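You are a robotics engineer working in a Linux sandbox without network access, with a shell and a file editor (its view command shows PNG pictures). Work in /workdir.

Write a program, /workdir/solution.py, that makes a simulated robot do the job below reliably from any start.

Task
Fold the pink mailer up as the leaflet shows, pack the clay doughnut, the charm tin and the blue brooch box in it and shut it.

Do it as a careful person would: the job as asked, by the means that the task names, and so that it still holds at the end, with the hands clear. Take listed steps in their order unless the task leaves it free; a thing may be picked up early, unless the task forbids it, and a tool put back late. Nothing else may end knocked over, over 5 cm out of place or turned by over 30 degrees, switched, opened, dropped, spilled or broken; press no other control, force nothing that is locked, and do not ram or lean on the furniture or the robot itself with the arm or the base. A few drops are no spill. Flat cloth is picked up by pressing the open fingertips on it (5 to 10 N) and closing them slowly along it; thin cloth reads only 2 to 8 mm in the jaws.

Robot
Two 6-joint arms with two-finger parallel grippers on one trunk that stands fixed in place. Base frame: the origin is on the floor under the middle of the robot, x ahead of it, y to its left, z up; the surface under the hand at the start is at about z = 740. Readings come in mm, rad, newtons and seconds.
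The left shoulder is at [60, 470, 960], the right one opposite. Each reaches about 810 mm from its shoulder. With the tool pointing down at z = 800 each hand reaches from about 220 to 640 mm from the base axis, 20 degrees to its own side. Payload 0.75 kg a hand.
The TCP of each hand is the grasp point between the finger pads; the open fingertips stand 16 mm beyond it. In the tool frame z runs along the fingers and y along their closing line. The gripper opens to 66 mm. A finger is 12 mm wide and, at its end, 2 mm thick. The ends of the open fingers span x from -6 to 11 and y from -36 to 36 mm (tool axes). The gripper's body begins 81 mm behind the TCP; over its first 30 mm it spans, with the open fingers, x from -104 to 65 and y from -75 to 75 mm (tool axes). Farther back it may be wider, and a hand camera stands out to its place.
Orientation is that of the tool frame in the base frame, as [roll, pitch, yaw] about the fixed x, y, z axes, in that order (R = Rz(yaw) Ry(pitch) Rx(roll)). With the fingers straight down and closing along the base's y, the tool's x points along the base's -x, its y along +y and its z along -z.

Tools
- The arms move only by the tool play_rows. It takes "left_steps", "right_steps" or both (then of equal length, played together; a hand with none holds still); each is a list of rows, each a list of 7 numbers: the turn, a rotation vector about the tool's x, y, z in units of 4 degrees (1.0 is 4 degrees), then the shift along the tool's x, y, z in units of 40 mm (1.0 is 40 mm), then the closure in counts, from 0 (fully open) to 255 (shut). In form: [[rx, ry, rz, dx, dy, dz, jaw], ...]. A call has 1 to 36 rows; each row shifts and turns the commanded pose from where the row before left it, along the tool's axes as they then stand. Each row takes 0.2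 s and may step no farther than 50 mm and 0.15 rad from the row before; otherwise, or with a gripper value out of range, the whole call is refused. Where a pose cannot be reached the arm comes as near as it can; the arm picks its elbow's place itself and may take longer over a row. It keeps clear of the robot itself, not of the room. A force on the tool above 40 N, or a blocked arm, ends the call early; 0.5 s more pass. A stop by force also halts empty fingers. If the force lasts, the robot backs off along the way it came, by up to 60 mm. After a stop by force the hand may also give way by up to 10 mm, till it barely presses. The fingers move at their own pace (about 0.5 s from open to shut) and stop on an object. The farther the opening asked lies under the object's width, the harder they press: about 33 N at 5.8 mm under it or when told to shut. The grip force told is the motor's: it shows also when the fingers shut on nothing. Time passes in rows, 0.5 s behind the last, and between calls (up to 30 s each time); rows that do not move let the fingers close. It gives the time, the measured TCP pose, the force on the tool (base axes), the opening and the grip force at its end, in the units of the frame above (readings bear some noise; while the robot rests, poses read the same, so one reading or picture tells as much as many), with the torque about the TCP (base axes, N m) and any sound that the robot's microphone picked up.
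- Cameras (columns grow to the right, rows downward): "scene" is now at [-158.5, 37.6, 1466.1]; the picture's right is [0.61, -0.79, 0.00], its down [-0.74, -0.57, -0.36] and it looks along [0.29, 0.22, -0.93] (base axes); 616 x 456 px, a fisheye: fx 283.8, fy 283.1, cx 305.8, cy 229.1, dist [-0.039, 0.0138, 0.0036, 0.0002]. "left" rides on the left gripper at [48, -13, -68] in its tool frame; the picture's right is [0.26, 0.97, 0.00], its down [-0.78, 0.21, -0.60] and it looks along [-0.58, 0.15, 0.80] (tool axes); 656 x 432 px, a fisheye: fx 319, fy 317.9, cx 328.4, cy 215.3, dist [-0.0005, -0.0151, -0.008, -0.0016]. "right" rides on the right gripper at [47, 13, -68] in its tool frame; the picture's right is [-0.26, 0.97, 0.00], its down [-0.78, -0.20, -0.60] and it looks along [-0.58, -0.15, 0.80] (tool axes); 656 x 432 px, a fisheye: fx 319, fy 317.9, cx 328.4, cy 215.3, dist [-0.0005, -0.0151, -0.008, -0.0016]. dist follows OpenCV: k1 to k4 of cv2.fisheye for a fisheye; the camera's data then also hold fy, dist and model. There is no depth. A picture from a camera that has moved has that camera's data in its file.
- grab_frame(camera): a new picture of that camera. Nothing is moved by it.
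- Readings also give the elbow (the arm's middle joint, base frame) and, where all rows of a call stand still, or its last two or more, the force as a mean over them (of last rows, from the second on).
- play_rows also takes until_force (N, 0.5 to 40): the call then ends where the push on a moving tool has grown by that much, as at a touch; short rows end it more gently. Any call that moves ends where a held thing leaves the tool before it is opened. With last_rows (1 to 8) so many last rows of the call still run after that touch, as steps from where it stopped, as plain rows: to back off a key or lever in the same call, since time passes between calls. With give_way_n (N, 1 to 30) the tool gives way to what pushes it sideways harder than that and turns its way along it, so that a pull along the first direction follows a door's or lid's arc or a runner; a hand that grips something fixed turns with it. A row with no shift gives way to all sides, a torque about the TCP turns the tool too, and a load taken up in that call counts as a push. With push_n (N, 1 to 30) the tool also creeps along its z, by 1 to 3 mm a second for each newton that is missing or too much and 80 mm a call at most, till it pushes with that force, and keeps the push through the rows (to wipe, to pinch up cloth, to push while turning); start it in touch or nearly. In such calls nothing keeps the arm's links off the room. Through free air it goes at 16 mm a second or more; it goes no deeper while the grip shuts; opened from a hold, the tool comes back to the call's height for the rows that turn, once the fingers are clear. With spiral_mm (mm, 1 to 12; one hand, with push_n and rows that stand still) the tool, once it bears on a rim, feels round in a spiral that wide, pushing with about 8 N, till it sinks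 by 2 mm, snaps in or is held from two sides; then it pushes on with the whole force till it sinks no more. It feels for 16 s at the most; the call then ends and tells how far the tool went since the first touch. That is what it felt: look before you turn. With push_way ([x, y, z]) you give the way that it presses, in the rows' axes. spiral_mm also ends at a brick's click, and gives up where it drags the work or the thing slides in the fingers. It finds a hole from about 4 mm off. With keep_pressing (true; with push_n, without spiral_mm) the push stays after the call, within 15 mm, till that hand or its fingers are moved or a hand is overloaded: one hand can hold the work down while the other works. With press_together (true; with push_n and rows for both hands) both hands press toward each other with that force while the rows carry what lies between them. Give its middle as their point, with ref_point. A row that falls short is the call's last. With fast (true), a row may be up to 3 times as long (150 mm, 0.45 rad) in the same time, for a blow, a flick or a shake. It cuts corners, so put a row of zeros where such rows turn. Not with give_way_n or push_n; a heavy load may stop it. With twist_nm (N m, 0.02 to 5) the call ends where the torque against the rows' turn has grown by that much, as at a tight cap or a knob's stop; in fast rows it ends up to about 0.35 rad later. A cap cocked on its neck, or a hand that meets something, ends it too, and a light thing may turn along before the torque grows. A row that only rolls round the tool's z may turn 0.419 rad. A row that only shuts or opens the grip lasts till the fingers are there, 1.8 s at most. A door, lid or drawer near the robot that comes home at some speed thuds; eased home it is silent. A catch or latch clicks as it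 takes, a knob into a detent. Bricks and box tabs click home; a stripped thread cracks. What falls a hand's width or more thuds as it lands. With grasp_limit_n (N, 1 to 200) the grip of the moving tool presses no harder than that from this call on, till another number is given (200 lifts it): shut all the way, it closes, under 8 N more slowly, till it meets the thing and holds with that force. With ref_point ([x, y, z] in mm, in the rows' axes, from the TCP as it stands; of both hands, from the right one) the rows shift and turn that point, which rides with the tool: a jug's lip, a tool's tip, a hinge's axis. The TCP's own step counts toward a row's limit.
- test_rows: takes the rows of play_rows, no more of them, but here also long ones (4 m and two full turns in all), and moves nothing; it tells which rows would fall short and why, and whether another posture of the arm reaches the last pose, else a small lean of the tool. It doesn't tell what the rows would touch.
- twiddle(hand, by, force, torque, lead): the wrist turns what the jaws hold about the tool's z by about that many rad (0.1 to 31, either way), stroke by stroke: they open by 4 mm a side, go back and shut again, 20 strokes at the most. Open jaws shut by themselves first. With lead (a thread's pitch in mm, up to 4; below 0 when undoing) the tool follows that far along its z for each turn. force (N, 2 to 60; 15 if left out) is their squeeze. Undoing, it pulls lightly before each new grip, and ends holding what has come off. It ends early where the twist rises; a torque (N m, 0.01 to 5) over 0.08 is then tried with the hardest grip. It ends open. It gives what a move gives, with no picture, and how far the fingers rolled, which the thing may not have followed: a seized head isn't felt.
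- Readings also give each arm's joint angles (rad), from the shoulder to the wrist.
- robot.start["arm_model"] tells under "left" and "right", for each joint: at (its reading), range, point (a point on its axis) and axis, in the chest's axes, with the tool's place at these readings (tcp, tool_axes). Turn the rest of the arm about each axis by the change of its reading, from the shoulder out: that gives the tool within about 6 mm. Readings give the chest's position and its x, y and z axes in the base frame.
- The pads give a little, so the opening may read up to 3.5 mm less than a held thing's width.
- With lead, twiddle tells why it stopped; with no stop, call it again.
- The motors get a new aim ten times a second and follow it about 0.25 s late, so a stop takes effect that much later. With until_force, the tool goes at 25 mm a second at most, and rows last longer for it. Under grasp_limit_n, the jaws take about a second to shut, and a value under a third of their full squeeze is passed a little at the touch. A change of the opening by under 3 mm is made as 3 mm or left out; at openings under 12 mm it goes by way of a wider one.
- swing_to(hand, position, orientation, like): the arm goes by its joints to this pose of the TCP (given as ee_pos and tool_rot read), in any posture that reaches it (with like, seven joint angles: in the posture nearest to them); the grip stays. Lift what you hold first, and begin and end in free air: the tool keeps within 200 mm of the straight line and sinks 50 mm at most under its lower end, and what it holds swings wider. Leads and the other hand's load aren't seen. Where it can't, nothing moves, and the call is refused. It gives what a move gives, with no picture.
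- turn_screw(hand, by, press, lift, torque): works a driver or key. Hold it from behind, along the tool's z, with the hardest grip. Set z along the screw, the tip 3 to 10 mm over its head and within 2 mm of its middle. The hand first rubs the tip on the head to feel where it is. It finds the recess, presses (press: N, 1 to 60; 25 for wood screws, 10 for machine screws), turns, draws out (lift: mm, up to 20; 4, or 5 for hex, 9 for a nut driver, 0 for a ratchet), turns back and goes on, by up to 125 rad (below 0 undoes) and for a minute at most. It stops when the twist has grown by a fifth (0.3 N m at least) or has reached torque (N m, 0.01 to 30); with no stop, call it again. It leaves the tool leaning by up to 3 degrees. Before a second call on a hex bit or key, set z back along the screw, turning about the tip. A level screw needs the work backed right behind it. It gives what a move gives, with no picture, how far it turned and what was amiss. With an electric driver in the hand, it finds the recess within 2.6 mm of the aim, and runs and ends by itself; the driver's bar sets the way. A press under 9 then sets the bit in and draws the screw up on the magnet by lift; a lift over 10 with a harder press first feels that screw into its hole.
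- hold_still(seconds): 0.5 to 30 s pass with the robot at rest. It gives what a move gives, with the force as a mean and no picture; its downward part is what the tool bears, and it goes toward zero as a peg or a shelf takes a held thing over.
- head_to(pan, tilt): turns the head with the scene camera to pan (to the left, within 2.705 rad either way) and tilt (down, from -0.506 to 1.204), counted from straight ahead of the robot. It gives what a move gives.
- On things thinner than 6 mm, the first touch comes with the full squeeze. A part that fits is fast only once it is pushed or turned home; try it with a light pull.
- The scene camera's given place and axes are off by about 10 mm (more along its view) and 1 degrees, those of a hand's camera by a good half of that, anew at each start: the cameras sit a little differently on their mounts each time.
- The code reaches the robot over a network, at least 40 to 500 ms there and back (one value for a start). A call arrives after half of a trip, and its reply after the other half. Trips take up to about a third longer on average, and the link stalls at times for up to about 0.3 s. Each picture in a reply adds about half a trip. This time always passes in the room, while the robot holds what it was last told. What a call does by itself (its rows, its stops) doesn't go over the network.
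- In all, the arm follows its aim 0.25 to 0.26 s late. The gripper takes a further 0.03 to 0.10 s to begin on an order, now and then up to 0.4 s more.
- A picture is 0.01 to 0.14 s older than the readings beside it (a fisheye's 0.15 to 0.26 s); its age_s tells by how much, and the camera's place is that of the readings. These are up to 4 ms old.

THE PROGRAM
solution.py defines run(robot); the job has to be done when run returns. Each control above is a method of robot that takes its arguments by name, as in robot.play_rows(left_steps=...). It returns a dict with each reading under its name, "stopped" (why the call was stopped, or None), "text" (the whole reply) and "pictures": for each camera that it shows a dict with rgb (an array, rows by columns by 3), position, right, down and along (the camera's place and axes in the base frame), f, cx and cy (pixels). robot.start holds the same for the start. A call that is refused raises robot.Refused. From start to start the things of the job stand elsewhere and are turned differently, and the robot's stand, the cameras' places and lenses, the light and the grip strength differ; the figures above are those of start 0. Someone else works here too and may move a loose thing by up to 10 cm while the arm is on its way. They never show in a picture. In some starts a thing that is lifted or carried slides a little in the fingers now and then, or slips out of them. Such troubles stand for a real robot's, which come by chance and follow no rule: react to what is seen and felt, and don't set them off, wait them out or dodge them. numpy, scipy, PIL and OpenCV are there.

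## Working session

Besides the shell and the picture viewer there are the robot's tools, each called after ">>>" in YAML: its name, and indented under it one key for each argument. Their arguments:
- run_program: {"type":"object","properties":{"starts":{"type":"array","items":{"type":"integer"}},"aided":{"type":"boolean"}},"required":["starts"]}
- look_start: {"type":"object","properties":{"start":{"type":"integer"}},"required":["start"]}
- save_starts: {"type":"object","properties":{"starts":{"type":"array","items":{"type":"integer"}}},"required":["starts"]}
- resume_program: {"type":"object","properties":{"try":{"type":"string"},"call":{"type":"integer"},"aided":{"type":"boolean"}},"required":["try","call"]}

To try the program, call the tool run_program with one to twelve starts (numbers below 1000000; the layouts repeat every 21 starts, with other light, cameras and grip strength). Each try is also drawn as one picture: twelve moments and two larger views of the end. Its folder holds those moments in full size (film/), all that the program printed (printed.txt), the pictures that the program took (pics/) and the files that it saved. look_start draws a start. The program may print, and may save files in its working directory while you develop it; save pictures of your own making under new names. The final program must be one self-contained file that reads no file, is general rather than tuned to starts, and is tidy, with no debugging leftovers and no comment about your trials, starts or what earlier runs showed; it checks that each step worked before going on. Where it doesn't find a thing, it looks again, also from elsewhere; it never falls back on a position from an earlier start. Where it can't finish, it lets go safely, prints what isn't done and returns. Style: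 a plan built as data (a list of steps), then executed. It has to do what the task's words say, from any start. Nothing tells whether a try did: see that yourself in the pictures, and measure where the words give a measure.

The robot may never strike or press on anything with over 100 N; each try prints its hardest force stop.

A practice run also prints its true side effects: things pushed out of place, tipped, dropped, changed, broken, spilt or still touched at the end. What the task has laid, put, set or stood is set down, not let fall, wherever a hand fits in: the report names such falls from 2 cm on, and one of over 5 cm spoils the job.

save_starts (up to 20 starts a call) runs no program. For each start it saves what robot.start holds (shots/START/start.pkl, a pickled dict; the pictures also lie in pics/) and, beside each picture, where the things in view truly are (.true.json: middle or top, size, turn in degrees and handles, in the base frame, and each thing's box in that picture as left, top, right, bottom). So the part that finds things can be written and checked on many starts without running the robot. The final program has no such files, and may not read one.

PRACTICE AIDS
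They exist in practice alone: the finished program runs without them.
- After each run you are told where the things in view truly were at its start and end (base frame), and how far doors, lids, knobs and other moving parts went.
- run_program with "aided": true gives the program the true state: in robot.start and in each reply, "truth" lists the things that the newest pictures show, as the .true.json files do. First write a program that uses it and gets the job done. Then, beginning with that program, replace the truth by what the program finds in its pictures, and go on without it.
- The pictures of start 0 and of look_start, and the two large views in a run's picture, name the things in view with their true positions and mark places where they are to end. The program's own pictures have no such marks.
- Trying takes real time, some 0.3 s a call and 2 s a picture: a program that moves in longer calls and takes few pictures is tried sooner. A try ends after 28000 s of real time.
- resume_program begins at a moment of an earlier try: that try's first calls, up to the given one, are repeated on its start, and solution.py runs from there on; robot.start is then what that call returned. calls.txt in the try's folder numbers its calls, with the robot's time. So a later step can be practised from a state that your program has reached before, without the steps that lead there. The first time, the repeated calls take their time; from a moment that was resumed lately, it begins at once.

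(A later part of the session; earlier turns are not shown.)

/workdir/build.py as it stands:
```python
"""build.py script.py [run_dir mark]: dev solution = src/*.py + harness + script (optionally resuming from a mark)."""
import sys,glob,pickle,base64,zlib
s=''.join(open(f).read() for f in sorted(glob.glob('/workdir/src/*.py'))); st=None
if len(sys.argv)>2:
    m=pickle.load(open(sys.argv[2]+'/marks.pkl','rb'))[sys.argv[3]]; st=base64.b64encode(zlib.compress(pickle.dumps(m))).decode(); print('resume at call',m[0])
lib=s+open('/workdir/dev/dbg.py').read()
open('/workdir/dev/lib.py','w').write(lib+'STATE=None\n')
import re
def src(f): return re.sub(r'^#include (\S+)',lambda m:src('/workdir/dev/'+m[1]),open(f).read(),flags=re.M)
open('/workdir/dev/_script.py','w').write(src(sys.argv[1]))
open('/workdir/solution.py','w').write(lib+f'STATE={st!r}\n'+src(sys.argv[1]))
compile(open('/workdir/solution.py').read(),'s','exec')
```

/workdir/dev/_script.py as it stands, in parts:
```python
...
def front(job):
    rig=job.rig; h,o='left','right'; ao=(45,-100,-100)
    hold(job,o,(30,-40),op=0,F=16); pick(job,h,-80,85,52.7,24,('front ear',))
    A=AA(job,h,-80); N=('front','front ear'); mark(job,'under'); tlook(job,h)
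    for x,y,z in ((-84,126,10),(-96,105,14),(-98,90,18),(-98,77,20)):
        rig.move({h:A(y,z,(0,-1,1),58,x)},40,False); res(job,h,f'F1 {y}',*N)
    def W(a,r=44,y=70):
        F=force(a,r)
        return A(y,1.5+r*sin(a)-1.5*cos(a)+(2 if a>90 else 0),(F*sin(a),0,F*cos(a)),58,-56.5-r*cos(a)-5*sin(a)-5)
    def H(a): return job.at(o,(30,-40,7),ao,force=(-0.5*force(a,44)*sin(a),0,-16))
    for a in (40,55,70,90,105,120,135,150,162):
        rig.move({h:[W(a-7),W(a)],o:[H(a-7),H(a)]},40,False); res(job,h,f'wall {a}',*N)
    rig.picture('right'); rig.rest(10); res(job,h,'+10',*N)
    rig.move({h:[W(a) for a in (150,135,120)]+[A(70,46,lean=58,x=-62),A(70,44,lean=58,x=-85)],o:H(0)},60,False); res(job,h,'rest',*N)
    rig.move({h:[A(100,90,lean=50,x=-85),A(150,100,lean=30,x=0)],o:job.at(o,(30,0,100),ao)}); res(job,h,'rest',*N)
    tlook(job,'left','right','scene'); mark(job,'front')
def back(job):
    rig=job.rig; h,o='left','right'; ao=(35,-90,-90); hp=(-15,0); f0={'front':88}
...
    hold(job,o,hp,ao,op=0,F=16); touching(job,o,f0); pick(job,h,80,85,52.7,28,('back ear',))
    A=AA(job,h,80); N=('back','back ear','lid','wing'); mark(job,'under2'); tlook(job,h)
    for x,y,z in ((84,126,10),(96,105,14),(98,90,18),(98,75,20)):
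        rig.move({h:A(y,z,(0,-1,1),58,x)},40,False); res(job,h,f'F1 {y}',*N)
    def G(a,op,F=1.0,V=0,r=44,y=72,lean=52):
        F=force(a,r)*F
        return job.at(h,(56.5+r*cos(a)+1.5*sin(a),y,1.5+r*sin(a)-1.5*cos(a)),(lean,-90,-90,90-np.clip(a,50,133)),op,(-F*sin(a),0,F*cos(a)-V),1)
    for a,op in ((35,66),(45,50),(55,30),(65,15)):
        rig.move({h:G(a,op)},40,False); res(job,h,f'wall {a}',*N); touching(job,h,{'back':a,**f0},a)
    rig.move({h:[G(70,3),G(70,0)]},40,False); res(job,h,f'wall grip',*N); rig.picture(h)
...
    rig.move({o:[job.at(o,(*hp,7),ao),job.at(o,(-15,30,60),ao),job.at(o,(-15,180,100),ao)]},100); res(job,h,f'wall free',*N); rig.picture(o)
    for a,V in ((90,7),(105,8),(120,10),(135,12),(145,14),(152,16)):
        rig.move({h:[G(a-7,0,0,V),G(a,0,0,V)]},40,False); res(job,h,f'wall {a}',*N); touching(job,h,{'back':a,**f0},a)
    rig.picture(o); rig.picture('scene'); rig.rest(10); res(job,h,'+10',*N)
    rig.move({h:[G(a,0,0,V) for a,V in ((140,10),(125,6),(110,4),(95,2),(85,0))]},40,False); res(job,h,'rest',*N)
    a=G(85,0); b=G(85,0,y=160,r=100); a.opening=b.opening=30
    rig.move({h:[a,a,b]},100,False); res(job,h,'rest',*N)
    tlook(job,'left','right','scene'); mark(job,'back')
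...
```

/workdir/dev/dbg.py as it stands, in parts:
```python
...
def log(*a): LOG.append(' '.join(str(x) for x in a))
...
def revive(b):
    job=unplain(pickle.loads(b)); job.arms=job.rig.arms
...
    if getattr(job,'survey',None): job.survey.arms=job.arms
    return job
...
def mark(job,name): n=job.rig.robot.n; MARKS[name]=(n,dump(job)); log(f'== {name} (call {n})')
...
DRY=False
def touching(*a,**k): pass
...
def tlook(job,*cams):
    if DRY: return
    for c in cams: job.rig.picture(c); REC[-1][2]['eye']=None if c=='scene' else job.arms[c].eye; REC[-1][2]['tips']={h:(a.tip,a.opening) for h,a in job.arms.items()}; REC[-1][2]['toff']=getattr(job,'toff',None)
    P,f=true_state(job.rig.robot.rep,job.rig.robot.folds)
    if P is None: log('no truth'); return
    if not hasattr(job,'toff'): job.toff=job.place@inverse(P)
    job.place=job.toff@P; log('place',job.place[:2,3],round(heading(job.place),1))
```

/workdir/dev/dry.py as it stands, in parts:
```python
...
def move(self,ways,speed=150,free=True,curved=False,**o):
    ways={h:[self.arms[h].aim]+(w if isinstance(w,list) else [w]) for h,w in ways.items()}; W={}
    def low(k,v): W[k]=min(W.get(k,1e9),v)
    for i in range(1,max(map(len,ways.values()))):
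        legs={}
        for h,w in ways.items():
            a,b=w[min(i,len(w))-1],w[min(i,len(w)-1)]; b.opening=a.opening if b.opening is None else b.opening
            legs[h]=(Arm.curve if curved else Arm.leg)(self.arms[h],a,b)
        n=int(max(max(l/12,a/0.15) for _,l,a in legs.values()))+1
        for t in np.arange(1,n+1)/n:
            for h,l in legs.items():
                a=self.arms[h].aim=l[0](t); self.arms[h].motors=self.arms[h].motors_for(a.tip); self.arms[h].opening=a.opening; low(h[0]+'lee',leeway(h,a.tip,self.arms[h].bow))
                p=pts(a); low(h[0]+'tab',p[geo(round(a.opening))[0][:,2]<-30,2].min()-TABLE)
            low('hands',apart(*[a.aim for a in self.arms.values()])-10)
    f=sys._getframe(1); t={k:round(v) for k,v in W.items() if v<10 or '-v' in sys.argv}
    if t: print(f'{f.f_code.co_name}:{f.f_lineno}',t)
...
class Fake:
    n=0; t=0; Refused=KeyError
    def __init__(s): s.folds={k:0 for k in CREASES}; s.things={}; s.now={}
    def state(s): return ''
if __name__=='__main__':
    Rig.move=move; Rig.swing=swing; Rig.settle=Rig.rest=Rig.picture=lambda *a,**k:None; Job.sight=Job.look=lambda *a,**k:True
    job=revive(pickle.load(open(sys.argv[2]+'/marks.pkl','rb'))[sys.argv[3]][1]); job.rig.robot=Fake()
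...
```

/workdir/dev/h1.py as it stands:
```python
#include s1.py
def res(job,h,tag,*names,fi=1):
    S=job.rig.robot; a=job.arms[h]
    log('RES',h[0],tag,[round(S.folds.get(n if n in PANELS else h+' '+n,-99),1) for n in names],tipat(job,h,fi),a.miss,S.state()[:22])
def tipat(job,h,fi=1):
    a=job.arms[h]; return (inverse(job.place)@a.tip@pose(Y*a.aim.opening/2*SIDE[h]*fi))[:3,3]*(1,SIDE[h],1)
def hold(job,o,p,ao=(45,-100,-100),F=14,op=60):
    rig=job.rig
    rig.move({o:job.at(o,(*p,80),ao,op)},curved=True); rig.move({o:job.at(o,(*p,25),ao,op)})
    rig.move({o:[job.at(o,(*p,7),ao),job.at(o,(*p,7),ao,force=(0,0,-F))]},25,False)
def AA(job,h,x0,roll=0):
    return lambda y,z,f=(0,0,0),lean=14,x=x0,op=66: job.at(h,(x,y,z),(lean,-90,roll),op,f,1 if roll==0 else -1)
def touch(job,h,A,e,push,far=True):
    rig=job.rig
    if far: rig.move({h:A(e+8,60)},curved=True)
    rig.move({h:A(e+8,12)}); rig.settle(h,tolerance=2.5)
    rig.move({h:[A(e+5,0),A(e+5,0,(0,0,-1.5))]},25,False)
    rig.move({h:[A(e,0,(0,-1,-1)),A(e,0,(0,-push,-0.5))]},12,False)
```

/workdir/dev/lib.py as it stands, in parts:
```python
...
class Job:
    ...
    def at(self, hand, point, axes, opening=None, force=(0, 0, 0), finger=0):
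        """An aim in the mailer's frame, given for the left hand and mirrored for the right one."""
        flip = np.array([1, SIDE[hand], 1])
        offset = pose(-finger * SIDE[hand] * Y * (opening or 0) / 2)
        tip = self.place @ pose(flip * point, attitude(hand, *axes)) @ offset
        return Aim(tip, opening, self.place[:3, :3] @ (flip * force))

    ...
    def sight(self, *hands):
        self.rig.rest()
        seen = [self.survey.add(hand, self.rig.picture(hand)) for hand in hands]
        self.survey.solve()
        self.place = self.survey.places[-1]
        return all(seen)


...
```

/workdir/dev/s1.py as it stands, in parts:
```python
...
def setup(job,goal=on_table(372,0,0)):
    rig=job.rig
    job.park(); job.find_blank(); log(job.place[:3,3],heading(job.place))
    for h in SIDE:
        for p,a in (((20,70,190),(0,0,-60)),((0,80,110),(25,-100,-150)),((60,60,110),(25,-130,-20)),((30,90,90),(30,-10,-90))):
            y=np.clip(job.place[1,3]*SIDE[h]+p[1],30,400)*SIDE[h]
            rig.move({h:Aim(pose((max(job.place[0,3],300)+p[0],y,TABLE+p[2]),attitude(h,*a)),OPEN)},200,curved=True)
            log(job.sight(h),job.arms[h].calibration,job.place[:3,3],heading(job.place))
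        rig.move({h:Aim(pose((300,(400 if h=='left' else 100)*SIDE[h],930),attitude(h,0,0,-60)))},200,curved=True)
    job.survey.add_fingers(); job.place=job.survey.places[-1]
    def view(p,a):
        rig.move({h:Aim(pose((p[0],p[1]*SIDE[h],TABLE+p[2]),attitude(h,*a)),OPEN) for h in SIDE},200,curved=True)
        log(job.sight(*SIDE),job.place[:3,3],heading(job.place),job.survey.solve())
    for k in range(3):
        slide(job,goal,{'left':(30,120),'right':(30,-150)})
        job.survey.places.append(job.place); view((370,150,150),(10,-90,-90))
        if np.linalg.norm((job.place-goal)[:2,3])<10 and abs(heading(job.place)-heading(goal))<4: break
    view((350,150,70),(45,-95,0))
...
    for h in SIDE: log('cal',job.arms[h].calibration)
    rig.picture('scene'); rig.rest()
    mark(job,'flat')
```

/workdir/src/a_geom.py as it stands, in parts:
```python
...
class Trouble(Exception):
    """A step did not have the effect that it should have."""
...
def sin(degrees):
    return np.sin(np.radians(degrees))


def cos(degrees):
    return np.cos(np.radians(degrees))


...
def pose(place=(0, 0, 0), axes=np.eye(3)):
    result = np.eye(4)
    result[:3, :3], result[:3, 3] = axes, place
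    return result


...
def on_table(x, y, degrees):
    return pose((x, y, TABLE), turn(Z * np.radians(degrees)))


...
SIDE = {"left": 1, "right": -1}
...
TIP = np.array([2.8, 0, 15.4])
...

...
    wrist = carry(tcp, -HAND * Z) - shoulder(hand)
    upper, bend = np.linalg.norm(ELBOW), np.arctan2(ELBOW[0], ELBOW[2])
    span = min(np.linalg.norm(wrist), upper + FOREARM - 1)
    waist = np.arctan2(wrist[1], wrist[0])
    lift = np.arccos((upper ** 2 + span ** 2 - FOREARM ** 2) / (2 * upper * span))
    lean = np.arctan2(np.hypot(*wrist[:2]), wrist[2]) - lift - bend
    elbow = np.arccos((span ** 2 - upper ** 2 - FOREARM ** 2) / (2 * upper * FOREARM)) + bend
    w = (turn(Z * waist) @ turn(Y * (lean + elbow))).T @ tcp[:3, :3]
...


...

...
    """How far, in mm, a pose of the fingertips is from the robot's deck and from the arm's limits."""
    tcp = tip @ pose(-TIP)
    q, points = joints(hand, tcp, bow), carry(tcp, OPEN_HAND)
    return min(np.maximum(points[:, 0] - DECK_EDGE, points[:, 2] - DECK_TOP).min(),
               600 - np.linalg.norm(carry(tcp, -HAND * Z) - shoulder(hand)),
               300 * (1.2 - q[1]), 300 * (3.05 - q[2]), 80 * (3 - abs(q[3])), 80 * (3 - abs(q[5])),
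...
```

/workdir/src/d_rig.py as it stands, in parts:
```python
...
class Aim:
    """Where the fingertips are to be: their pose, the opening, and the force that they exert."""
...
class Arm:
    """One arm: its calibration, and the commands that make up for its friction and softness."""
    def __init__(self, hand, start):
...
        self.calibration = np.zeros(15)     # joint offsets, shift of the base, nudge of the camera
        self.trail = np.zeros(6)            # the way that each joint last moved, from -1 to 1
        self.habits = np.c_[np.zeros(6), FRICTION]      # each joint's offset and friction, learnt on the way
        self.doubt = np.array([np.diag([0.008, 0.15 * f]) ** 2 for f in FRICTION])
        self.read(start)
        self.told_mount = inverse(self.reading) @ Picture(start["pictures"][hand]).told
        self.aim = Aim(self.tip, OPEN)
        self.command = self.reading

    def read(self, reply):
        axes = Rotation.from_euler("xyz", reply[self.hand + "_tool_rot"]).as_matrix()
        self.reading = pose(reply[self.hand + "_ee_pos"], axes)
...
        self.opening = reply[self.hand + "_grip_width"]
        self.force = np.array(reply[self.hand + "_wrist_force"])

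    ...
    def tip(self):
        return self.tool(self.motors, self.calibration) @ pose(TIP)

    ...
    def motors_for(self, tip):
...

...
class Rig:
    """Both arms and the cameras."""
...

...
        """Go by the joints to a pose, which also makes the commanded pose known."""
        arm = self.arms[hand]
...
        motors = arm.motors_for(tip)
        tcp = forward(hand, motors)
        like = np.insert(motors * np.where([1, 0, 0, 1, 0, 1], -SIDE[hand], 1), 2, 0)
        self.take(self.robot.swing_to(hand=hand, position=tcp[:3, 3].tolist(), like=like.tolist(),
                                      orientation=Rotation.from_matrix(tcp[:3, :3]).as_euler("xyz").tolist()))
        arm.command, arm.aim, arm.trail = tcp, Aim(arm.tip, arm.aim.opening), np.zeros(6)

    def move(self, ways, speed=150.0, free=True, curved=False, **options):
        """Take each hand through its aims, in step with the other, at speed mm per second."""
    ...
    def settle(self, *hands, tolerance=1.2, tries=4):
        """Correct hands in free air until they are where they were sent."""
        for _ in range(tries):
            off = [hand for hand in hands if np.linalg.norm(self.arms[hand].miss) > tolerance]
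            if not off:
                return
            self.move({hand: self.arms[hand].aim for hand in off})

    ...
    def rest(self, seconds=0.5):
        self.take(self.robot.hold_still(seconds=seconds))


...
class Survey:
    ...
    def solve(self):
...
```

```bash
cd /workdir; python3 - <<'E'
s=open('src/a_geom.py').read()
s=s.replace('''def joints(hand, tcp):
''','''def joints(hand, tcp, bow=1):
    """The joint angles for a pose, with the wrist bent forward (bow 1) or backward (bow -1)."""
''')
s=s.replace('''    return np.array([waist, lean, elbow, np.arctan2(w[1, 2], w[0, 2]),
                     np.arccos(np.clip(w[2, 2], -1, 1)), np.arctan2(w[2, 1], -w[2, 0])])''','''    return np.array([waist, lean, elbow, np.arctan2(bow * w[1, 2], bow * w[0, 2]),
                     bow * np.arccos(np.clip(w[2, 2], -1, 1)), np.arctan2(bow * w[2, 1], -bow * w[2, 0])])''')
s=s.replace("def leeway(hand, tip):","def leeway(hand, tip, bow=1):").replace("q, points = joints(hand, tcp), carry","q, points = joints(hand, tcp, bow), carry")
s=s.replace("150 * (q[4] - 0.08), 150 * (2.15 - q[4]))","150 * (abs(q[4]) - 0.08), 150 * (2.15 - q[4]), 150 * (q[4] + 1.8))")
open('src/a_geom.py','w').write(s)
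s=open('src/d_rig.py').read()
s=s.replace('''        self.hand = hand
''','''        self.hand, self.bow = hand, 1
''')
s=s.replace("self.motors = joints(self.hand, self.reading)","self.motors = joints(self.hand, self.reading, self.bow)")
s=s.replace('''        return joints(self.hand, pose(-self.calibration[6:9]) @ tip @ pose(-TIP)) - self.calibration[:6] / 1000''','''        tcp = pose(-self.calibration[6:9]) @ tip @ pose(-TIP)
        return joints(self.hand, tcp, self.bow) - self.calibration[:6] / 1000''')
s=s.replace('''    def swing(self, hand, tip):
        """Go by the joints to a pose, which also makes the commanded pose known."""
        arm = self.arms[hand]
''','''    def swing(self, hand, tip, bow=None):
        """Go by the joints to a pose, which also makes the commanded pose known."""
        arm = self.arms[hand]
        arm.bow = bow or arm.bow
''')
open('src/d_rig.py','w').write(s)
s=open('dev/dry.py').read()
s=s.replace("leeway(h,a.tip))","leeway(h,a.tip,self.arms[h].bow))")
s=s.replace("class Fake:","def swing(self,h,tip,bow=None):\n    a=self.arms[h]; a.bow=bow or a.bow; a.aim=Aim(tip,a.aim.opening); a.motors=a.motors_for(tip); print('swing',h,np.degrees(a.motors).round())\nclass Fake:")
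s=s.replace("Rig.move=move;","Rig.move=move; Rig.swing=swing;")
open('dev/dry.py','w').write(s)
s=open('dev/dbg.py').read()
s=s.replace("job.arms=job.rig.arms\n","job.arms=job.rig.arms\n    for a in job.arms.values(): a.__dict__.setdefault('bow',1)\n")
open('dev/dbg.py','w').write(s)
s=open('dev/h1.py').read().replace("lean=10","lean=14"); open('dev/h1.py','w').write(s)
s=open('dev/h2.py').read().replace("lean=10","lean=14"); open('dev/h2.py','w').write(s)
s=open('dev/s12.py').read()
s=s.replace("hp=(-5,-10)","hp=(-15,0)").replace("y=70,lean=48):","y=72,lean=52):").replace("90-min(a,135))","90-np.clip(a,50,133))")
s=s.replace("    hold(job,o,hp,ao,op=0,F=16); touching","    rig.swing(h,job.at(h,(80,170,110),(30,-90,0)).tip,-1)\n    hold(job,o,hp,ao,op=0,F=16); touching")
s=s.replace("rig.move({h:[G(80,0,0.3,4),G(90,0,0,6)]},40,False); res(job,h,f'wall 90',*N); touching(job,o,{'back':90,**f0})","rig.move({h:[G(74,0,0.3,4),G(78,0,0,6)]},40,False); res(job,h,f'wall 78',*N); touching(job,o,{'back':78,**f0})")
s=s.replace("((105,8),","((90,7),(105,8),")
open('dev/s12.py','w').write(s)
s=open('dev/s1.py').read()
s=s.replace("    for h in SIDE: log('cal'","""    rig.swing('left',job.at('left',(30,150,100),(35,-90,0)).tip,-1); rig.move({'left':job.at('left',(60,130,70),(20,-90,0))}); log(job.sight('left'),job.survey.solve())
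    rig.swing('left',job.at('left',(30,150,100),(35,-90,0)).tip,1)
    for h in SIDE: log('cal'""")
open('dev/s1.py','w').write(s)
E
python3 build.py dev/s12.py; python3 dev/dry.py dev/_script.py runs/019_start14 flat | uniq | head -70
```

```text
swing left [-25.  28.  95. 143. -51. 177.]
    r floor/tip+:1 floor/tip-:1
pick:58 {'llee': -3}
pick:58 {'llee': 9}
pick:58 {'llee': 10}
pick:59 {'llee': 10}
pick:63 {'llee': 8}
pick:65 {'llee': 9}
pick:67 {'llee': -1}
   35 l back/tip+:-2 lid/tip+:-3 Lbe/tip+:-1 Lw/tip+:-6 Lw/fin+:-11
   45 l back/tip+:-0 lid/tip+:-0 Lbe/tip+:1 Lw/tip+:-0 Lw/fin+:-1
   55 l back/tip+:-0 lid/tip+:0 Lbe/tip+:1 Lw/tip+:1
   65 l back/tip+:-0 lid/tip+:0 Lbe/tip+:1 Lw/tip+:1
    r floor/tip+:1 floor/tip-:1
   90 l back/tip+:-0 back/tip-:-3 lid/tip+:0 lid/tip-:-2 Lbe/tip+:1 Lbe/tip-:-2 Lw/tip+:1 Lw/tip-:-2 Lw/fin-:2
   105 l back/tip+:-0 back/tip-:-3 lid/tip+:0 lid/tip-:-2 Lbe/tip+:1 Lbe/tip-:-2 Lw/tip+:1 Lw/tip-:-2 Lw/fin-:2
   120 l back/tip+:-0 back/tip-:-3 lid/tip+:0 lid/tip-:-2 Lbe/tip+:1 Lbe/tip-:-2 Lw/tip+:1 Lw/tip-:-2 Lw/fin-:2
   135 l back/tip+:-0 back/tip-:-3 lid/tip+:1 lid/tip-:-3 Lbe/tip+:1 Lbe/tip-:-2 Lw/tip+:2 Lw/tip-:-2 Lw/fin-:-1
back:105 {'ltab': 7}
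   145 l back/tip+:0 back/tip-:-4 lid/tip+:2 lid/tip-:-4 Lbe/tip+:1 Lbe/tip-:-3 Lw/tip+:4 Lw/tip-:-7 Lw/fin-:-11
back:105 {'ltab': 3}
   152 l back/tip+:-0 back/tip-:-4 lid/tip+:3 lid/tip-:-3 Lbe/tip+:1 Lbe/tip-:-4 Lw/tip-:-9 Lw/fin-:-10 Li/eye:3
```

```bash
cd /workdir; cat > dev/q3.py <<'E'
import sys; sys.path.insert(0,'/workdir/dev')
from dry import *
job=revive(pickle.load(open('runs/019_start14/marks.pkl','rb'))['flat'][1])
for P in ((372,0,0),(360,10,4),(382,-10,-4)):
  job.place=on_table(*P)
  for yaw in (0,-10,-20):
    print(P,yaw,end=' ')
    for lean,p in ((14,(80,146,0)),(25,(80,135,5)),(40,(80,130,10)),(58,(84,128,10)),(58,(98,75,20))):
        A=job.at('left',p,(lean,-90+yaw,yaw),66,finger=1)
        q=joints('left',A.tip@pose(-TIP),-1); print(np.degrees(q[3:]).round().astype(int),round(leeway('left',A.tip,-1)),end=' ')
    print()
E
python3 dev/q3.py
```

```text
(372, 0, 0) 0 [165 -47 152] 10 [148 -41 168] 6 [ 120  -40 -164] 11 [  94  -51 -136] 51 [  96  -48 -145] 37 
(372, 0, 0) -10 [164 -50 163] 11 [148 -47 177] -7 [ 125  -48 -161] 15 [ 104  -59 -140] 45 [ 106  -57 -149] 32 
(372, 0, 0) -20 [163 -53 173] -1 [ 149  -53 -175] -4 [ 130  -56 -158] 20 [ 113  -67 -142] 41 [ 114  -67 -152] 28 
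(360, 10, 4) 0 [164 -42 149] 11 [146 -35 167] 6 [ 113  -35 -159] 18 [  86  -49 -128] 61 [  88  -45 -138] 48 
(360, 10, 4) -10 [163 -44 160] 13 [145 -41 177] -7 [ 120  -43 -157] 21 [  98  -55 -133] 54 [ 100  -53 -143] 41 
(360, 10, 4) -20 [162 -47 170] 2 [ 146  -47 -175] -5 [ 126  -51 -155] 24 [ 108  -63 -137] 49 [ 109  -62 -146] 37 
(382, -10, -4) 0 [165 -52 155] 9 [150 -47 168] 5 [ 125  -45 -168] 6 [ 100  -54 -142] 41 [ 103  -52 -152] 28 
(382, -10, -4) -10 [164 -55 165] 10 [150 -53 177] -7 [ 130  -54 -164] 11 [ 110  -63 -146] 37 [ 111  -62 -155] 24 
(382, -10, -4) -20 [164 -58 175] -4 [ 151  -59 -175] -4 [ 134  -63 -161] 16 [ 117  -72 -148] 34 [ 118  -73 -158] 20 
```

```bash
cd /workdir; python3 - <<'E'
s=open('dev/s12.py').read()
s=s.replace("    rig.swing(h,job.at(h,(80,170,110),(30,-90,0)).tip,-1)\n","")
s=s.replace("    for a,V in ((90,7),(105,8),","""    def off(a):
        p=G(a,0,0); p.opening=30; q=G(a,0,0,y=135,r=90); q.opening=30; return p,q
    rig.move({h:[G(90,0,0,7),G(102,0,0,8)]},40,False); res(job,h,'wall 102',*N); rig.rest(4)
    rig.move({h:[G(85,0,0,4),G(70,0,0,2),G(56,0,0,0)]},60,False); p,q=off(56); rig.move({h:[p,p,q]},100,False); res(job,h,'rest',*N)
    T=job.at(h,(60,190,140),(45,-80,-90)); rig.move({h:T}); rig.swing(h,T.tip,-1); tlook(job,h); mark(job,'half')
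    a0=rig.robot.folds['back'] if not DRY else 55
    p,q=off(a0); rig.move({h:q}); rig.settle(h); tlook(job,h); rig.move({h:p},80); rig.settle(h); p=G(a0,0,0); rig.move({h:[p,p,p]},40,False); res(job,h,'regrip',*N)
    for a,V in ((70,3),(80,5),(90,7),(105,8),""")
s=s.replace("""    a=G(85,0); b=G(85,0,y=160,r=100); a.opening=b.opening=30
    rig.move({h:[a,a,b]},100,False)""","""    p,q=off(85); rig.move({h:[p,p,q]},100,False)""")
open('dev/s12.py','w').write(s)
s=open('dev/s1.py').read()
s=s.replace("(35,-90,0)","(35,-80,-60)").replace("(60,130,70),(20,-90,0)","(30,130,80),(45,-100,-80)")
s=s.replace("    rig.swing('left',job.at('left',(30,150,100),(35,-80,-60)).tip,-1)","    rig.move({'left':job.at('left',(30,150,100),(35,-80,-60))},curved=True); rig.swing('left',job.at('left',(30,150,100),(35,-80,-60)).tip,-1)")
open('dev/s1.py','w').write(s)
E
python3 build.py dev/s12.py; python3 dev/dry.py dev/_script.py runs/019_start14 flat | uniq | cut -c1-100 | grep -v tip+
```

```text
swing left [-20.  18. 113. 117. -45. -64.]
back:111 {'ltab': 7}
back:111 {'ltab': 3}
```

```bash
cd /workdir
python3 - <<'E'
import sys; sys.path.insert(0,'/workdir/dev')
from dry import *
job=revive(pickle.load(open('runs/019_start14/marks.pkl','rb'))['flat'][1])
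for p,a in (((30,150,100),(35,-80,-60)),((30,130,80),(45,-100,-80))):
    A=job.at('left',p,a)
    for b in (1,-1): print(np.degrees(joints('left',A.tip@pose(-TIP),b)).round(),leeway('left',A.tip,b))
E
```

```text
[-31.  21. 112. -51.  34.  70.] 78.21481877412904
[ -31.   21.  112.  129.  -34. -110.] 59.77639800404262
[-27.  31. 103. -62.  51.  98.] 103.52493861467283
[-27.  31. 103. 118. -51. -82.] 74.72816333440541
```

>>> run_program:
  starts: [13,15]
  aided: true

```text
start 13: the program ran to its end; ended at 240 s after 142 calls; force stops 0; side effects: none; picture: runs/021_start13/film.png
truly, at the start (base frame, mm): pink mailer middle [334.0, 77.0, 741.0], turned -100.0 degrees; clay doughnut middle [431.0, -231.0, 749.0], turned 68.0 degrees; pink mailer inside top [338.0, 76.0, 743.0], turned -100.0 degrees; charm tin middle [610.0, -134.0, 750.0], turned -156.0 degrees; blue brooch box middle [458.0, 366.0, 750.0], turned 113.0 degrees; pink mailer left outer wall middle [354.0, 190.0, 741.0], turned to -0.0 degrees (shut 90.0, open 0.0); pink mailer left front ear middle [272.0, 198.0, 741.0], turned to -0.0 degrees (shut 90.0, open 0.0); pink mailer right inner wall middle [305.0, -95.0, 741.0], turned to 0.0 degrees (shut 90.0, open 0.0); pink mailer right wall top middle [310.0, -66.0, 741.0], turned to 0.0 degrees (shut 90.0, open 0.0); pink mailer left wall top middle [359.0, 219.0, 741.0], turned to 0.0 degrees (shut 90.0, open 0.0); pink mailer right outer wall middle [315.0, -37.0, 741.0], turned to -0.0 degrees (shut 90.0, open 0.0); pink mailer right back ear middle [396.0, -45.0, 741.0], turned to 0.0 degrees (shut 90.0, open 0.0); pink mailer front wall middle [253.0, 91.0, 741.0], turned to 0.0 degrees (shut 90.0, open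 0.0); pink mailer left inner wall middle [364.0, 248.0, 741.0], turned to 0.0 degrees (shut 90.0, open 0.0); pink mailer left back ear middle [433.0, 171.0, 741.0], turned to 0.0 degrees (shut 90.0, open 0.0); pink mailer back wall middle [416.0, 63.0, 741.0], turned to -0.0 degrees (shut 90.0, open 0.0)
truly, at the end (base frame, mm): pink mailer middle [409.0, -6.0, 742.0], turned -103.0 degrees; clay doughnut middle [431.0, -231.0, 749.0], turned 68.0 degrees; pink mailer inside top [413.0, -7.0, 743.0], turned -103.0 degrees; charm tin middle [615.0, -151.0, 750.0], turned -160.0 degrees; blue brooch box middle [458.0, 366.0, 750.0], turned 113.0 degrees; pink mailer left back ear middle [511.0, 72.0, 762.0], turned to 54.7 degrees (shut 90.0, open 0.0); pink mailer left inner wall middle [448.0, 163.0, 742.0], turned to -0.0 degrees (shut 90.0, open 0.0); pink mailer left wall top middle [442.0, 135.0, 742.0], turned to 0.1 degrees (shut 90.0, open 0.0); pink mailer left lid wing middle [592.0, 50.0, 742.0], turned to 0.1 degrees (shut 90.0, open 0.0); pink mailer right inner wall middle [370.0, -176.0, 742.0], turned to 0.1 degrees (shut 90.0, open 0.0); pink mailer left outer wall middle [435.0, 106.0, 742.0], turned to -0.0 degrees (shut 90.0, open 0.0); pink mailer right wall top middle [377.0, -148.0, 742.0], turned to -0.0 degrees (shut 90.0, open 0.0); pink mailer right outer wall middle [383.0, -118.0, 742.0], turned to -0.0 degrees (shut 90.0, open 0.0); pink mailer right front ear middle [305.0, -95.0, 742.0], turned to 0.0 degrees (shut 90.0, open 0.0); pink mailer right back ear middle [464.0, -132.0, 742.0], turned to 0.0 degrees (shut 90.0, open 0.0); pink mailer back wall middle [490.0, -25.0, 742.0], turned to -0.0 degrees (shut 90.0, open 0.0)
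truly, parts that move: pink mailer left outer wall turns from 90 (shut) to 0 (open) degrees: -0 at the start, -0 to -0 on the way, -0 at the end; pink mailer left front ear turns from 90 (shut) to 0 (open) degrees: -0 at the start, -0 to 116.2 on the way, 54.7 at the end; pink mailer right inner wall turns from 90 (shut) to 0 (open) degrees: 0 at the start, 0 to 0.1 on the way, 0.1 at the end; pink mailer right wall top turns from 90 (shut) to 0 (open) degrees: 0 at the start, -0.1 to 0 on the way, -0 at the end; pink mailer left wall top turns from 90 (shut) to 0 (open) degrees: 0 at the start, 0 to 0.1 on the way, 0.1 at the end; pink mailer right outer wall turns from 90 (shut) to 0 (open) degrees: -0 at the start, -0 to -0 on the way, -0 at the end; pink mailer right back ear turns from 90 (shut) to 0 (open) degrees: 0 at the start, 0 to 0 on the way, 0 at the end; pink mailer front wall turns from 90 (shut) to 0 (open) degrees: 0 at the start, 0 to 0.8 on the way, 0 at the end

start 15: the program ran to its end; ended at 231 s after 131 calls; force stops 0; side effects: none; picture: runs/021_start15/film.png
truly, at the start (base frame, mm): pink mailer middle [356.0, 134.0, 741.0], turned -86.0 degrees; clay doughnut middle [551.0, -220.0, 749.0], turned -62.0 degrees; pink mailer inside top [360.0, 134.0, 743.0], turned -86.0 degrees; charm tin middle [616.0, -73.0, 750.0], turned 147.0 degrees; blue brooch box middle [564.0, 353.0, 750.0], turned -15.0 degrees; pink mailer right inner wall middle [367.0, -40.0, 741.0], turned to 0.0 degrees (shut 90.0, open 0.0); pink mailer right wall top middle [365.0, -11.0, 741.0], turned to 0.0 degrees (shut 90.0, open 0.0); pink mailer right outer wall middle [363.0, 19.0, 741.0], turned to -0.0 degrees (shut 90.0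, open 0.0); pink mailer right front ear middle [281.0, 19.0, 741.0], turned to -0.0 degrees (shut 90.0, open 0.0); pink mailer right back ear middle [444.0, 30.0, 741.0], turned to 0.0 degrees (shut 90.0, open 0.0); pink mailer front wall middle [273.0, 128.0, 741.0], turned to 0.0 degrees (shut 90.0, open 0.0); pink mailer left front ear middle [267.0, 238.0, 741.0], turned to -0.0 degrees (shut 90.0, open 0.0); pink mailer left outer wall middle [348.0, 248.0, 741.0], turned to -0.0 degrees (shut 90.0, open 0.0); pink mailer left wall top middle [346.0, 278.0, 741.0], turned to 0.0 degrees (shut 90.0, open 0.0); pink mailer right lid wing middle [527.0, 48.0, 741.0], turned to 0.0 degrees (shut 90.0, open 0.0); pink mailer back wall middle [439.0, 139.0, 741.0], turned to -0.0 degrees (shut 90.0, open 0.0)
truly, at the end (base frame, mm): pink mailer middle [407.0, -8.0, 742.0], turned -100.0 degrees; clay doughnut middle [551.0, -220.0, 749.0], turned -62.0 degrees; pink mailer inside top [411.0, -9.0, 743.0], turned -100.0 degrees; charm tin middle [620.0, -140.0, 750.0], turned 140.0 degrees; blue brooch box middle [564.0, 353.0, 750.0], turned -15.0 degrees; pink mailer left back ear middle [504.0, 76.0, 762.0], turned to 54.9 degrees (shut 90.0, open 0.0); pink mailer left lid wing middle [587.0, 59.0, 742.0], turned to 0.1 degrees (shut 90.0, open 0.0); pink mailer left inner wall middle [436.0, 164.0, 742.0], turned to -0.0 degrees (shut 90.0, open 0.0); pink mailer left wall top middle [431.0, 135.0, 742.0], turned to 0.1 degrees (shut 90.0, open 0.0); pink mailer right inner wall middle [378.0, -180.0, 742.0], turned to 0.0 degrees (shut 90.0, open 0.0); pink mailer left outer wall middle [426.0, 105.0, 742.0], turned to 0.0 degrees (shut 90.0, open 0.0);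 pink mailer right wall top middle [383.0, -151.0, 742.0], turned to -0.0 degrees (shut 90.0, open 0.0); pink mailer right outer wall middle [388.0, -122.0, 742.0], turned to -0.0 degrees (shut 90.0, open 0.0); pink mailer right front ear middle [308.0, -103.0, 742.0], turned to 0.0 degrees (shut 90.0, open 0.0); pink mailer right back ear middle [469.0, -130.0, 742.0], turned to 0.0 degrees (shut 90.0, open 0.0); pink mailer back wall middle [489.0, -22.0, 742.0], turned to -0.0 degrees (shut 90.0, open 0.0)
truly, parts that move: pink mailer right inner wall turns from 90 (shut) to 0 (open) degrees: 0 at the start, 0 to 0.1 on the way, 0 at the end; pink mailer right wall top turns from 90 (shut) to 0 (open) degrees: 0 at the start, 0 to 0 on the way, -0 at the end; pink mailer right outer wall turns from 90 (shut) to 0 (open) degrees: -0 at the start, -0 to -0 on the way, -0 at the end; pink mailer right front ear turns from 90 (shut) to 0 (open) degrees: -0 at the start, -0 to -0 on the way, 0 at the end; pink mailer right back ear turns from 90 (shut) to 0 (open) degrees: 0 at the start, 0 to 0 on the way, 0 at the end; pink mailer front wall turns from 90 (shut) to 0 (open) degrees: 0 at the start, 0 to 0.9 on the way, 0 at the end; pink mailer left front ear turns from 90 (shut) to 0 (open) degrees: -0 at the start, -0 to 118.5 on the way, 59.9 at the end; pink mailer left outer wall turns from 90 (shut) to 0 (open) degrees: -0 at the start, -0 to -0 on the way, 0 at the end
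```

```bash
cd /workdir; sed -n '/== flat/,$p' runs/021_start13/log.txt | cut -c1-170 | head -48
```

```text
== flat (call 60)
place [373.5   0.8] -1.0
62 t108 R[28.4 40.5 80.9] miss[-1.6  0.5  0.9] F[-6 -6  1] w0.0 M[378, 1, 742]a-1  
63 t109 R[29.7 40.9 27.7] miss[-0.3  0.9  2.7] F[-5 -6  3] w0.0 M[378, 1, 742]a-1  
64 t111 R[29.7 40.9  8.1] miss[-0.2  0.9  1.1] F[-5 -7 23] w0.0 M[378, 1, 741]a-1  
65 t114 L[-80.2 119.   58. ] miss[-0.2  1.3 -0. ] F[ 3 -4 -3] w66.0 M[378, 1, 741]a-1  
66 t115 L[-80.  113.8  20.3] miss[0.  0.1 0.3] F[-2  4  2] w66.0 M[378, 1, 741]a-1  
place [373.7   1.1] -1.1
68 t116 L[-79.9 112.6  17.5] miss[ 0.1 -1.1 -0.5] F[1 0 3] w66.0 M[378, 1, 741]a-1  
69 t118 L[-76.9 108.6   9.6] miss[3.2 2.9 1.6] F[-5 13 16] w66.0 M[378, 1, 741]a-1  
70 t120 L[-82.1  96.3  35.3] miss[-2.2 -6.5  1.6] F[ 0  0 -6] w66.0 M[378, 1, 741]a-1  
RES l top24 y0 140.7 z0 1.8 [0.2] [-81.7 128.2  27. ] [-2.2 -6.5  1.6] M[378, 1, 741]a-1 
71 t123 M[378, 1, 741]a-1  
72 t125 L[-79.2 118.   14. ] miss[ 0.8  0.3 -1. ] F[ 4 -6 -4] w66.0 M[378, 1, 741]a-1  
RES l    out [0.2] [-79.3 150.    6.1] [ 0.8  0.3 -1. ] M[378, 1, 741]a-1 
73 t127 L[-76.6 110.7  12. ] miss[3.4 2.4 1.5] F[-5 12 12] w66.0 M[378, 1, 741]a-1  
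RES l    in [0.2] [-77.2 142.1   1.7] [3.4 2.4 1.5] M[378, 1, 741]a-1 
74 t129 L[-81.1 110.1  40.5] miss[-1.2 -1.8  0.8] F[ 1 -2  2] w66.0 M[379, 1, 741]a0 Lfe=1 
RES l    UP [1.1] [-81.1 127.6  12.5] [-1.2 -1.8  0.8] M[379, 1, 741]a0 Lfe=1
75 t131 L[-80.  124.2  35.4] miss[-0.  -0.2  0.2] F[ 1  0 -5] w66.0 M[379, 1, 741]a0 Lfe=1 
76 t133 L[-79.3 117.8  57.6] miss[ 0.7  0.1 -0.4] F[-3  4  1] w66.0 M[379, 1, 741]a0 Lfe=1 
77 t134 L[-78.8 113.2  20.5] miss[ 1.2 -0.5  0.5] F[-2  4  2] w66.0 M[379, 1, 741]a0 Lfe=1 
place [374.5   1.1] -0.7
79 t135 L[-80.2 113.1  16.8] miss[-0.2 -0.6 -1.2] F[ 1 -1  3] w66.0 M[379, 1, 741]a0 Lfe=1 
80 t137 L[-78.3 108.3   9.8] miss[1.7 2.6 1.8] F[-4 12 12] w66.0 M[379, 1, 741]a0 Lfe=1 
81 t139 L[-80.6  99.2  34.7] miss[-0.7 -3.3  0.9] F[ 0  2 -5] w66.0 M[379, 1, 741]a0 Lfe=29 
RES l top24 y0 140.3 z0 1.9 [28.7] [-80.4 131.1  26.5] [-0.7 -3.3  0.9] M[379, 1, 741]a0 Lfe=2
82 t142 M[379, 1, 741]a0 Lfe=30 
83 t144 L[-80.4 116.6  16. ] miss[-0.4 -0.7  1. ] F[ 4 -5 -4] w66.0 M[379, 1, 741]a0 Lfe=11 
RES l    out [11.2] [-80.5 148.7   8.1] [-0.4 -0.7  1. ] M[379, 1, 741]a0 Lfe=1
84 t146 L[-84.4 102.   12.7] miss[-4.4 -5.8  2.2] F[-3  4  2] w66.0 M[379, 1, 741]a0 Lfe=11 
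RES l    in [11.2] [-84.  133.4   2.4] [-4.4 -5.8  2.2] M[379, 1, 741]a0 Lfe=1
85 t148 L[-81.7 111.   40. ] miss[-1.7 -0.6  0.2] F[1 0 2] w66.0 M[379, 2, 741]a0 Lfe=17 
RES l    UP [17.2] [-81.5 128.6  12.1] [-1.7 -0.6  0.2] M[379, 2, 741]a0 Lfe=1
== under (call 85)
place [374.7   1.5] -0.6
87 t149 L[-85.1 107.   40.2] miss[-1.1 -1.5  2.2] F[2 0 2] w66.0 M[379, 2, 741]a0 Lfe=19 
RES l F1 126 [0.0, 18.9] [-85.1 124.3  12.1] [-1.1 -1.5  2.2] M[379, 2, 741]a0 Lfe=1
88 t151 L[-94.2  88.7  43.7] miss[1.8 1.2 1.7] F[ 1  4 -7] w66.0 M[379, 2, 741]a0 Lfe=33 
RES l F1 105 [0.6, 33.4] [-94.4 106.1  15.7] [1.8 1.2 1.7] M[379, 2, 741]a0 Lfe=3
89 t152 L[-95.6  74.2  46.7] miss[2.4 1.7 0.7] F[ 0  4 -5] w66.0 M[379, 2, 741]a0 Lfe=69 
RES l F1 90 [0.3, 69.2] [-95.6  91.6  18.6] [2.4 1.7 0.7] M[379, 2, 741]a0 Lfe=6
90 t153 L[-98.   59.7  51. ] miss[0.  0.2 3. ] F[-2  4  3] w66.0 M[379, 2, 741]a0 Lfe=114 
RES l F1 77 [-0.0, 113.5] [-98.   76.9  22.9] [0.  0.2 3. ] M[379, 2, 741]a0 Lfe=1
91 t155 L[-89.5  54.4  61.3] miss[9.  1.8 4.7] F[-1  2 -5] w66.0 R[30.  40.6  8.1] miss[-0.   0.6  1.1] F[-5 -7 22] w0.0 M[379, 2, 741]a0 front=1 Lfe=116 
RES l wall 40 [0.8, 116.2] [-89.8  71.4  33.1] [9.  1.8 4.7] M[379, 2, 741]a0 front
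92 t156 L[-75.9  57.2  69.1] miss[15.   4.5  4.4] F[-1  0 -4] w66.0 R[30.  40.7  8.1] miss[-0.   0.7  1.1] F[ 1 -4 23] w0.0 M[379, 2, 741]a0 front=1 Lfe=108 
RES l wall 55 [0.8, 107.6] [-76.3  74.2  40.9] [15.   4.5  4.4] M[379, 2, 741]a0 front
```

```bash
cd /workdir; grep -hE "RES l (top| +out| +in| +UP|F1)" runs/021_start1[35]/log.txt | cut -c7-90 | sed 's/M\[.*//'
```

```text
top24 y0 140.7 z0 1.8 [0.2] [-81.7 128.2  27. ] [-2.2 -6.5  1.6] 
   out [0.2] [-79.3 150.    6.1] [ 0.8  0.3 -1. ] 
   in [0.2] [-77.2 142.1   1.7] [3.4 2.4 1.5] 
   UP [1.1] [-81.1 127.6  12.5] [-1.2 -1.8  0.8] 
top24 y0 140.3 z0 1.9 [28.7] [-80.4 131.1  26.5] [-0.7 -3.3  0.9] 
   out [11.2] [-80.5 148.7   8.1] [-0.4 -0.7  1. ] 
   in [11.2] [-84.  133.4   2.4] [-4.4 -5.8  2.2] 
   UP [17.2] [-81.5 128.6  12.1] [-1.7 -0.6  0.2] 
F1 126 [0.0, 18.9] [-85.1 124.3  12.1] [-1.1 -1.5  2.2] 
F1 105 [0.6, 33.4] [-94.4 106.1  15.7] [1.8 1.2 1.7] 
F1 90 [0.3, 69.2] [-95.6  91.6  18.6] [2.4 1.7 0.7] 
F1 77 [-0.0, 113.5] [-98.   76.9  22.9] [0.  0.2 3. ] 
top28 y0 137.0 z0 1.2 [30.7] [ 81.7 129.8  28.1] [ 1.7  0.9 -1.1] 
   out [10.4] [ 79.3 147.3   6.9] [-0.7  1.3 -0.1] 
   in [10.4] [ 78.  133.6   1.2] [-2.1 -2.5  0.7] 
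   UP [18.9] [ 77.  122.   10.2] [-3.3 -3.8 -1. ] 
F1 126 [-0.0, 20.2, 0.0, 0.0] [ 80.2 120.   10.5] [-4.1 -5.8  0.6] 
F1 105 [-0.0, 35.0, 0.0, 0.0] [ 93.9 104.1  12.8] [-2.1 -0.9 -1.2] 
F1 90 [-0.0, 76.5, 0.0, 0.0] [97.7 90.9 19.3] [-0.4  0.9  1.4] 
F1 75 [-0.0, 122.7, 0.0, 0.0] [97.6 74.2 21.7] [-0.4 -0.8  1.7] 
top24 y0 140.3 z0 1.8 [5.7] [-83.  126.8  28.6] [-3.3 -7.6  3.3] 
   out [4.5] [-80.7 148.7   7.7] [-0.7 -0.6  0.7] 
   in [4.5] [-81.5 136.2   1.8] [-1.7 -3.1  1.6] 
   UP [16.9] [-81.4 127.9  11.6] [-1.4 -1.2 -0.3] 
F1 126 [0.0, 18.4] [-83.6 124.6  11.4] [ 0.4 -1.3  1.5] 
F1 105 [0.5, 35.5] [-93.1 105.4  15.7] [3.2 0.7 1.8] 
F1 90 [0.5, 76.8] [-94.7  89.9  20.1] [3.4 0.2 2.3] 
F1 77 [-0.0, 118.5] [-96.7  76.   21.5] [ 1.3 -0.6  1.7] 
top28 y0 137.4 z0 1.2 [35.3] [ 81.6 128.4  31.5] [ 1.6 -0.9  2.4] 
   out [12.9] [ 80.6 145.3   8.2] [ 0.8 -1.   1.4] 
   in [16.3] [ 76.3 130.5   1.4] [-3.8 -6.   1.2] 
   UP [20.7] [ 77.3 122.7  11.7] [-2.8 -3.5  0.7] 
F1 126 [0.0, 22.2, 0.0, 0.0] [ 81.  120.8  12.2] [-2.9 -5.1  2.4] 
F1 105 [0.0, 39.2, -0.0, 0.0] [ 95.4 103.8  14.4] [-0.5 -1.1  0.5] 
F1 90 [0.0, 81.4, -0.0, 0.0] [98.6 89.6 19.5] [ 0.7 -0.1  1.6] 
F1 75 [0.0, 122.2, -0.0, 0.0] [99.2 74.6 21.9] [ 1.2 -0.2  2. ] 
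```

```bash
cd /workdir
cat > dev/h2.py <<'E'
#include h1.py
def pick(job,h,x0,c,r,top,N,wait=1,tries=3,need=8):
    rig=job.rig; A=AA(job,h,x0); e=c+r
    for k in range(tries):
        rig.move({h:A(e+12,50)},curved=k==0); rig.move({h:A(e+7,12)}); tlook(job,h); rig.move({h:A(e+6,9)}); rig.settle(h,tolerance=2.5)
        rig.move({h:[A(e+5,0),A(e+5,0,(0,0,-1))]+[A(e,z,(0,-3.5,0)) for z in np.linspace(0,2.4,7)]},20,False)
        _,y0,z0=tipat(job,h) if not DRY else (0,e,1)
        def E(z,p=3.5,lean=14,r=r,c=y0-r):
            a=np.degrees(np.arcsin(z/r)); return A(c+r*cos(a),1.3+z,(0,-p*cos(a),-p*sin(a)+min(z/20,1)),lean)
        rig.move({h:[E(1.6),E(2.2)]+[E(z) for z in np.linspace(0,top,2+int(top/5))[1:]]},30,False); res(job,h,f'top{top} y0 {y0:.1f} z0 {z0:.1f}',*N)
        rig.rest(wait)
        rig.move({h:[E(z) for z in np.linspace(top,6,2+int((top-6)/5))[1:]]+[E(6,1.5),E(6,0),A(y0+9,7)]},30,False); res(job,h,'   out',*N)
        rig.move({h:[A(y0+6,0,lean=18),A(y0+5,0,(0,0,-1),18)]+[A(y0-1,z,(0,-3.5,0),18) for z in np.linspace(0,2.4,7)]},20,False); res(job,h,'   in',*N)
        rig.move({h:[E(4,3,25,r-2),E(8,3,35,r-4),E(10,2,48,r-7),E(10,1,58,r-10)]},40,False); res(job,h,'   UP',*N)
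        if DRY or sum(job.rig.robot.folds[h+' '+n] for n in N)>need: return
        rig.move({h:A(e+12,14,lean=40)})
    raise Trouble('pick')
def force(a,r): return 7*max(25,0.55*a)/r*0.8
def by_ear(job,h,s,N,top=58,d=10):
    rig=job.rig; A=AA(job,h,s*80); tlook(job,h)
    rig.move({h:[A(122,6,(0,-1,0),58,s*85),A(106,5,(0,-1,0),58,s*94),A(85+d,4.5,(0,-1,0),58,s*98)]},40,False); res(job,h,'F1 low',*N)
    def W(a,k=1):
        F=k*7*min(a,max(25,0.55*a))/41; return A(85+d,4.5+41.5*sin(a),(-s*F*sin(a),0,F*cos(a)),58,s*(56.5+41.5*cos(a)+7*sin(a)))
    for a in (10,20,30,45,top):
        rig.move({h:[W(a-6),W(a)]},40,False); res(job,h,f'ear lift {a}',*N)
    rig.rest(3); res(job,h,'+3',*N)
    rig.move({h:[W(45,0.6),W(30,0.1),W(15,0),W(8,0)]},60,False); res(job,h,'down',*N)
    if not DRY and rig.robot.folds[N[0]]<10: raise Trouble('wall')
E
python3 - <<'E'
s=open('/workdir/dev/s12.py').read()
s=s.replace("""    for x,y,z in ((-84,126,10),(-96,105,14),(-98,90,18),(-98,77,20)):
        rig.move({h:A(y,z,(0,-1,1),58,x)},40,False); res(job,h,f'F1 {y}',*N)
""","""    by_ear(job,h,-1,N); rig.move({h:A(70,8,lean=58,x=-102)},60,False); res(job,h,'F1 deep',*N)
""").replace("""    for x,y,z in ((84,126,10),(96,105,14),(98,90,18),(98,75,20)):
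        rig.move({h:A(y,z,(0,-1,1),58,x)},40,False); res(job,h,f'F1 {y}',*N)
""","""    by_ear(job,h,1,N); rig.move({h:[A(72,8,lean=58,x=100),A(72,20,lean=58,x=98)]},60,False); res(job,h,'F1 deep',*N)
""").replace("52.7,24,","52.7,28,").replace("; tlook(job,h)\n    by_ear","\n    by_ear").replace("for a in (40,55,70,90,","for a in (25,40,55,70,90,")
open('/workdir/dev/s12.py','w').write(s)
E
python3 build.py dev/s12.py runs/021_start13 flat; python3 dev/dry.py dev/_script.py runs/021_start13 flat | uniq | cut -c1-100 | grep -v tip+
```

```text
resume at call 60
swing left [-21.  18. 112. 118. -45. -59.]
back:119 {'ltab': 7}
back:119 {'ltab': 3}
```

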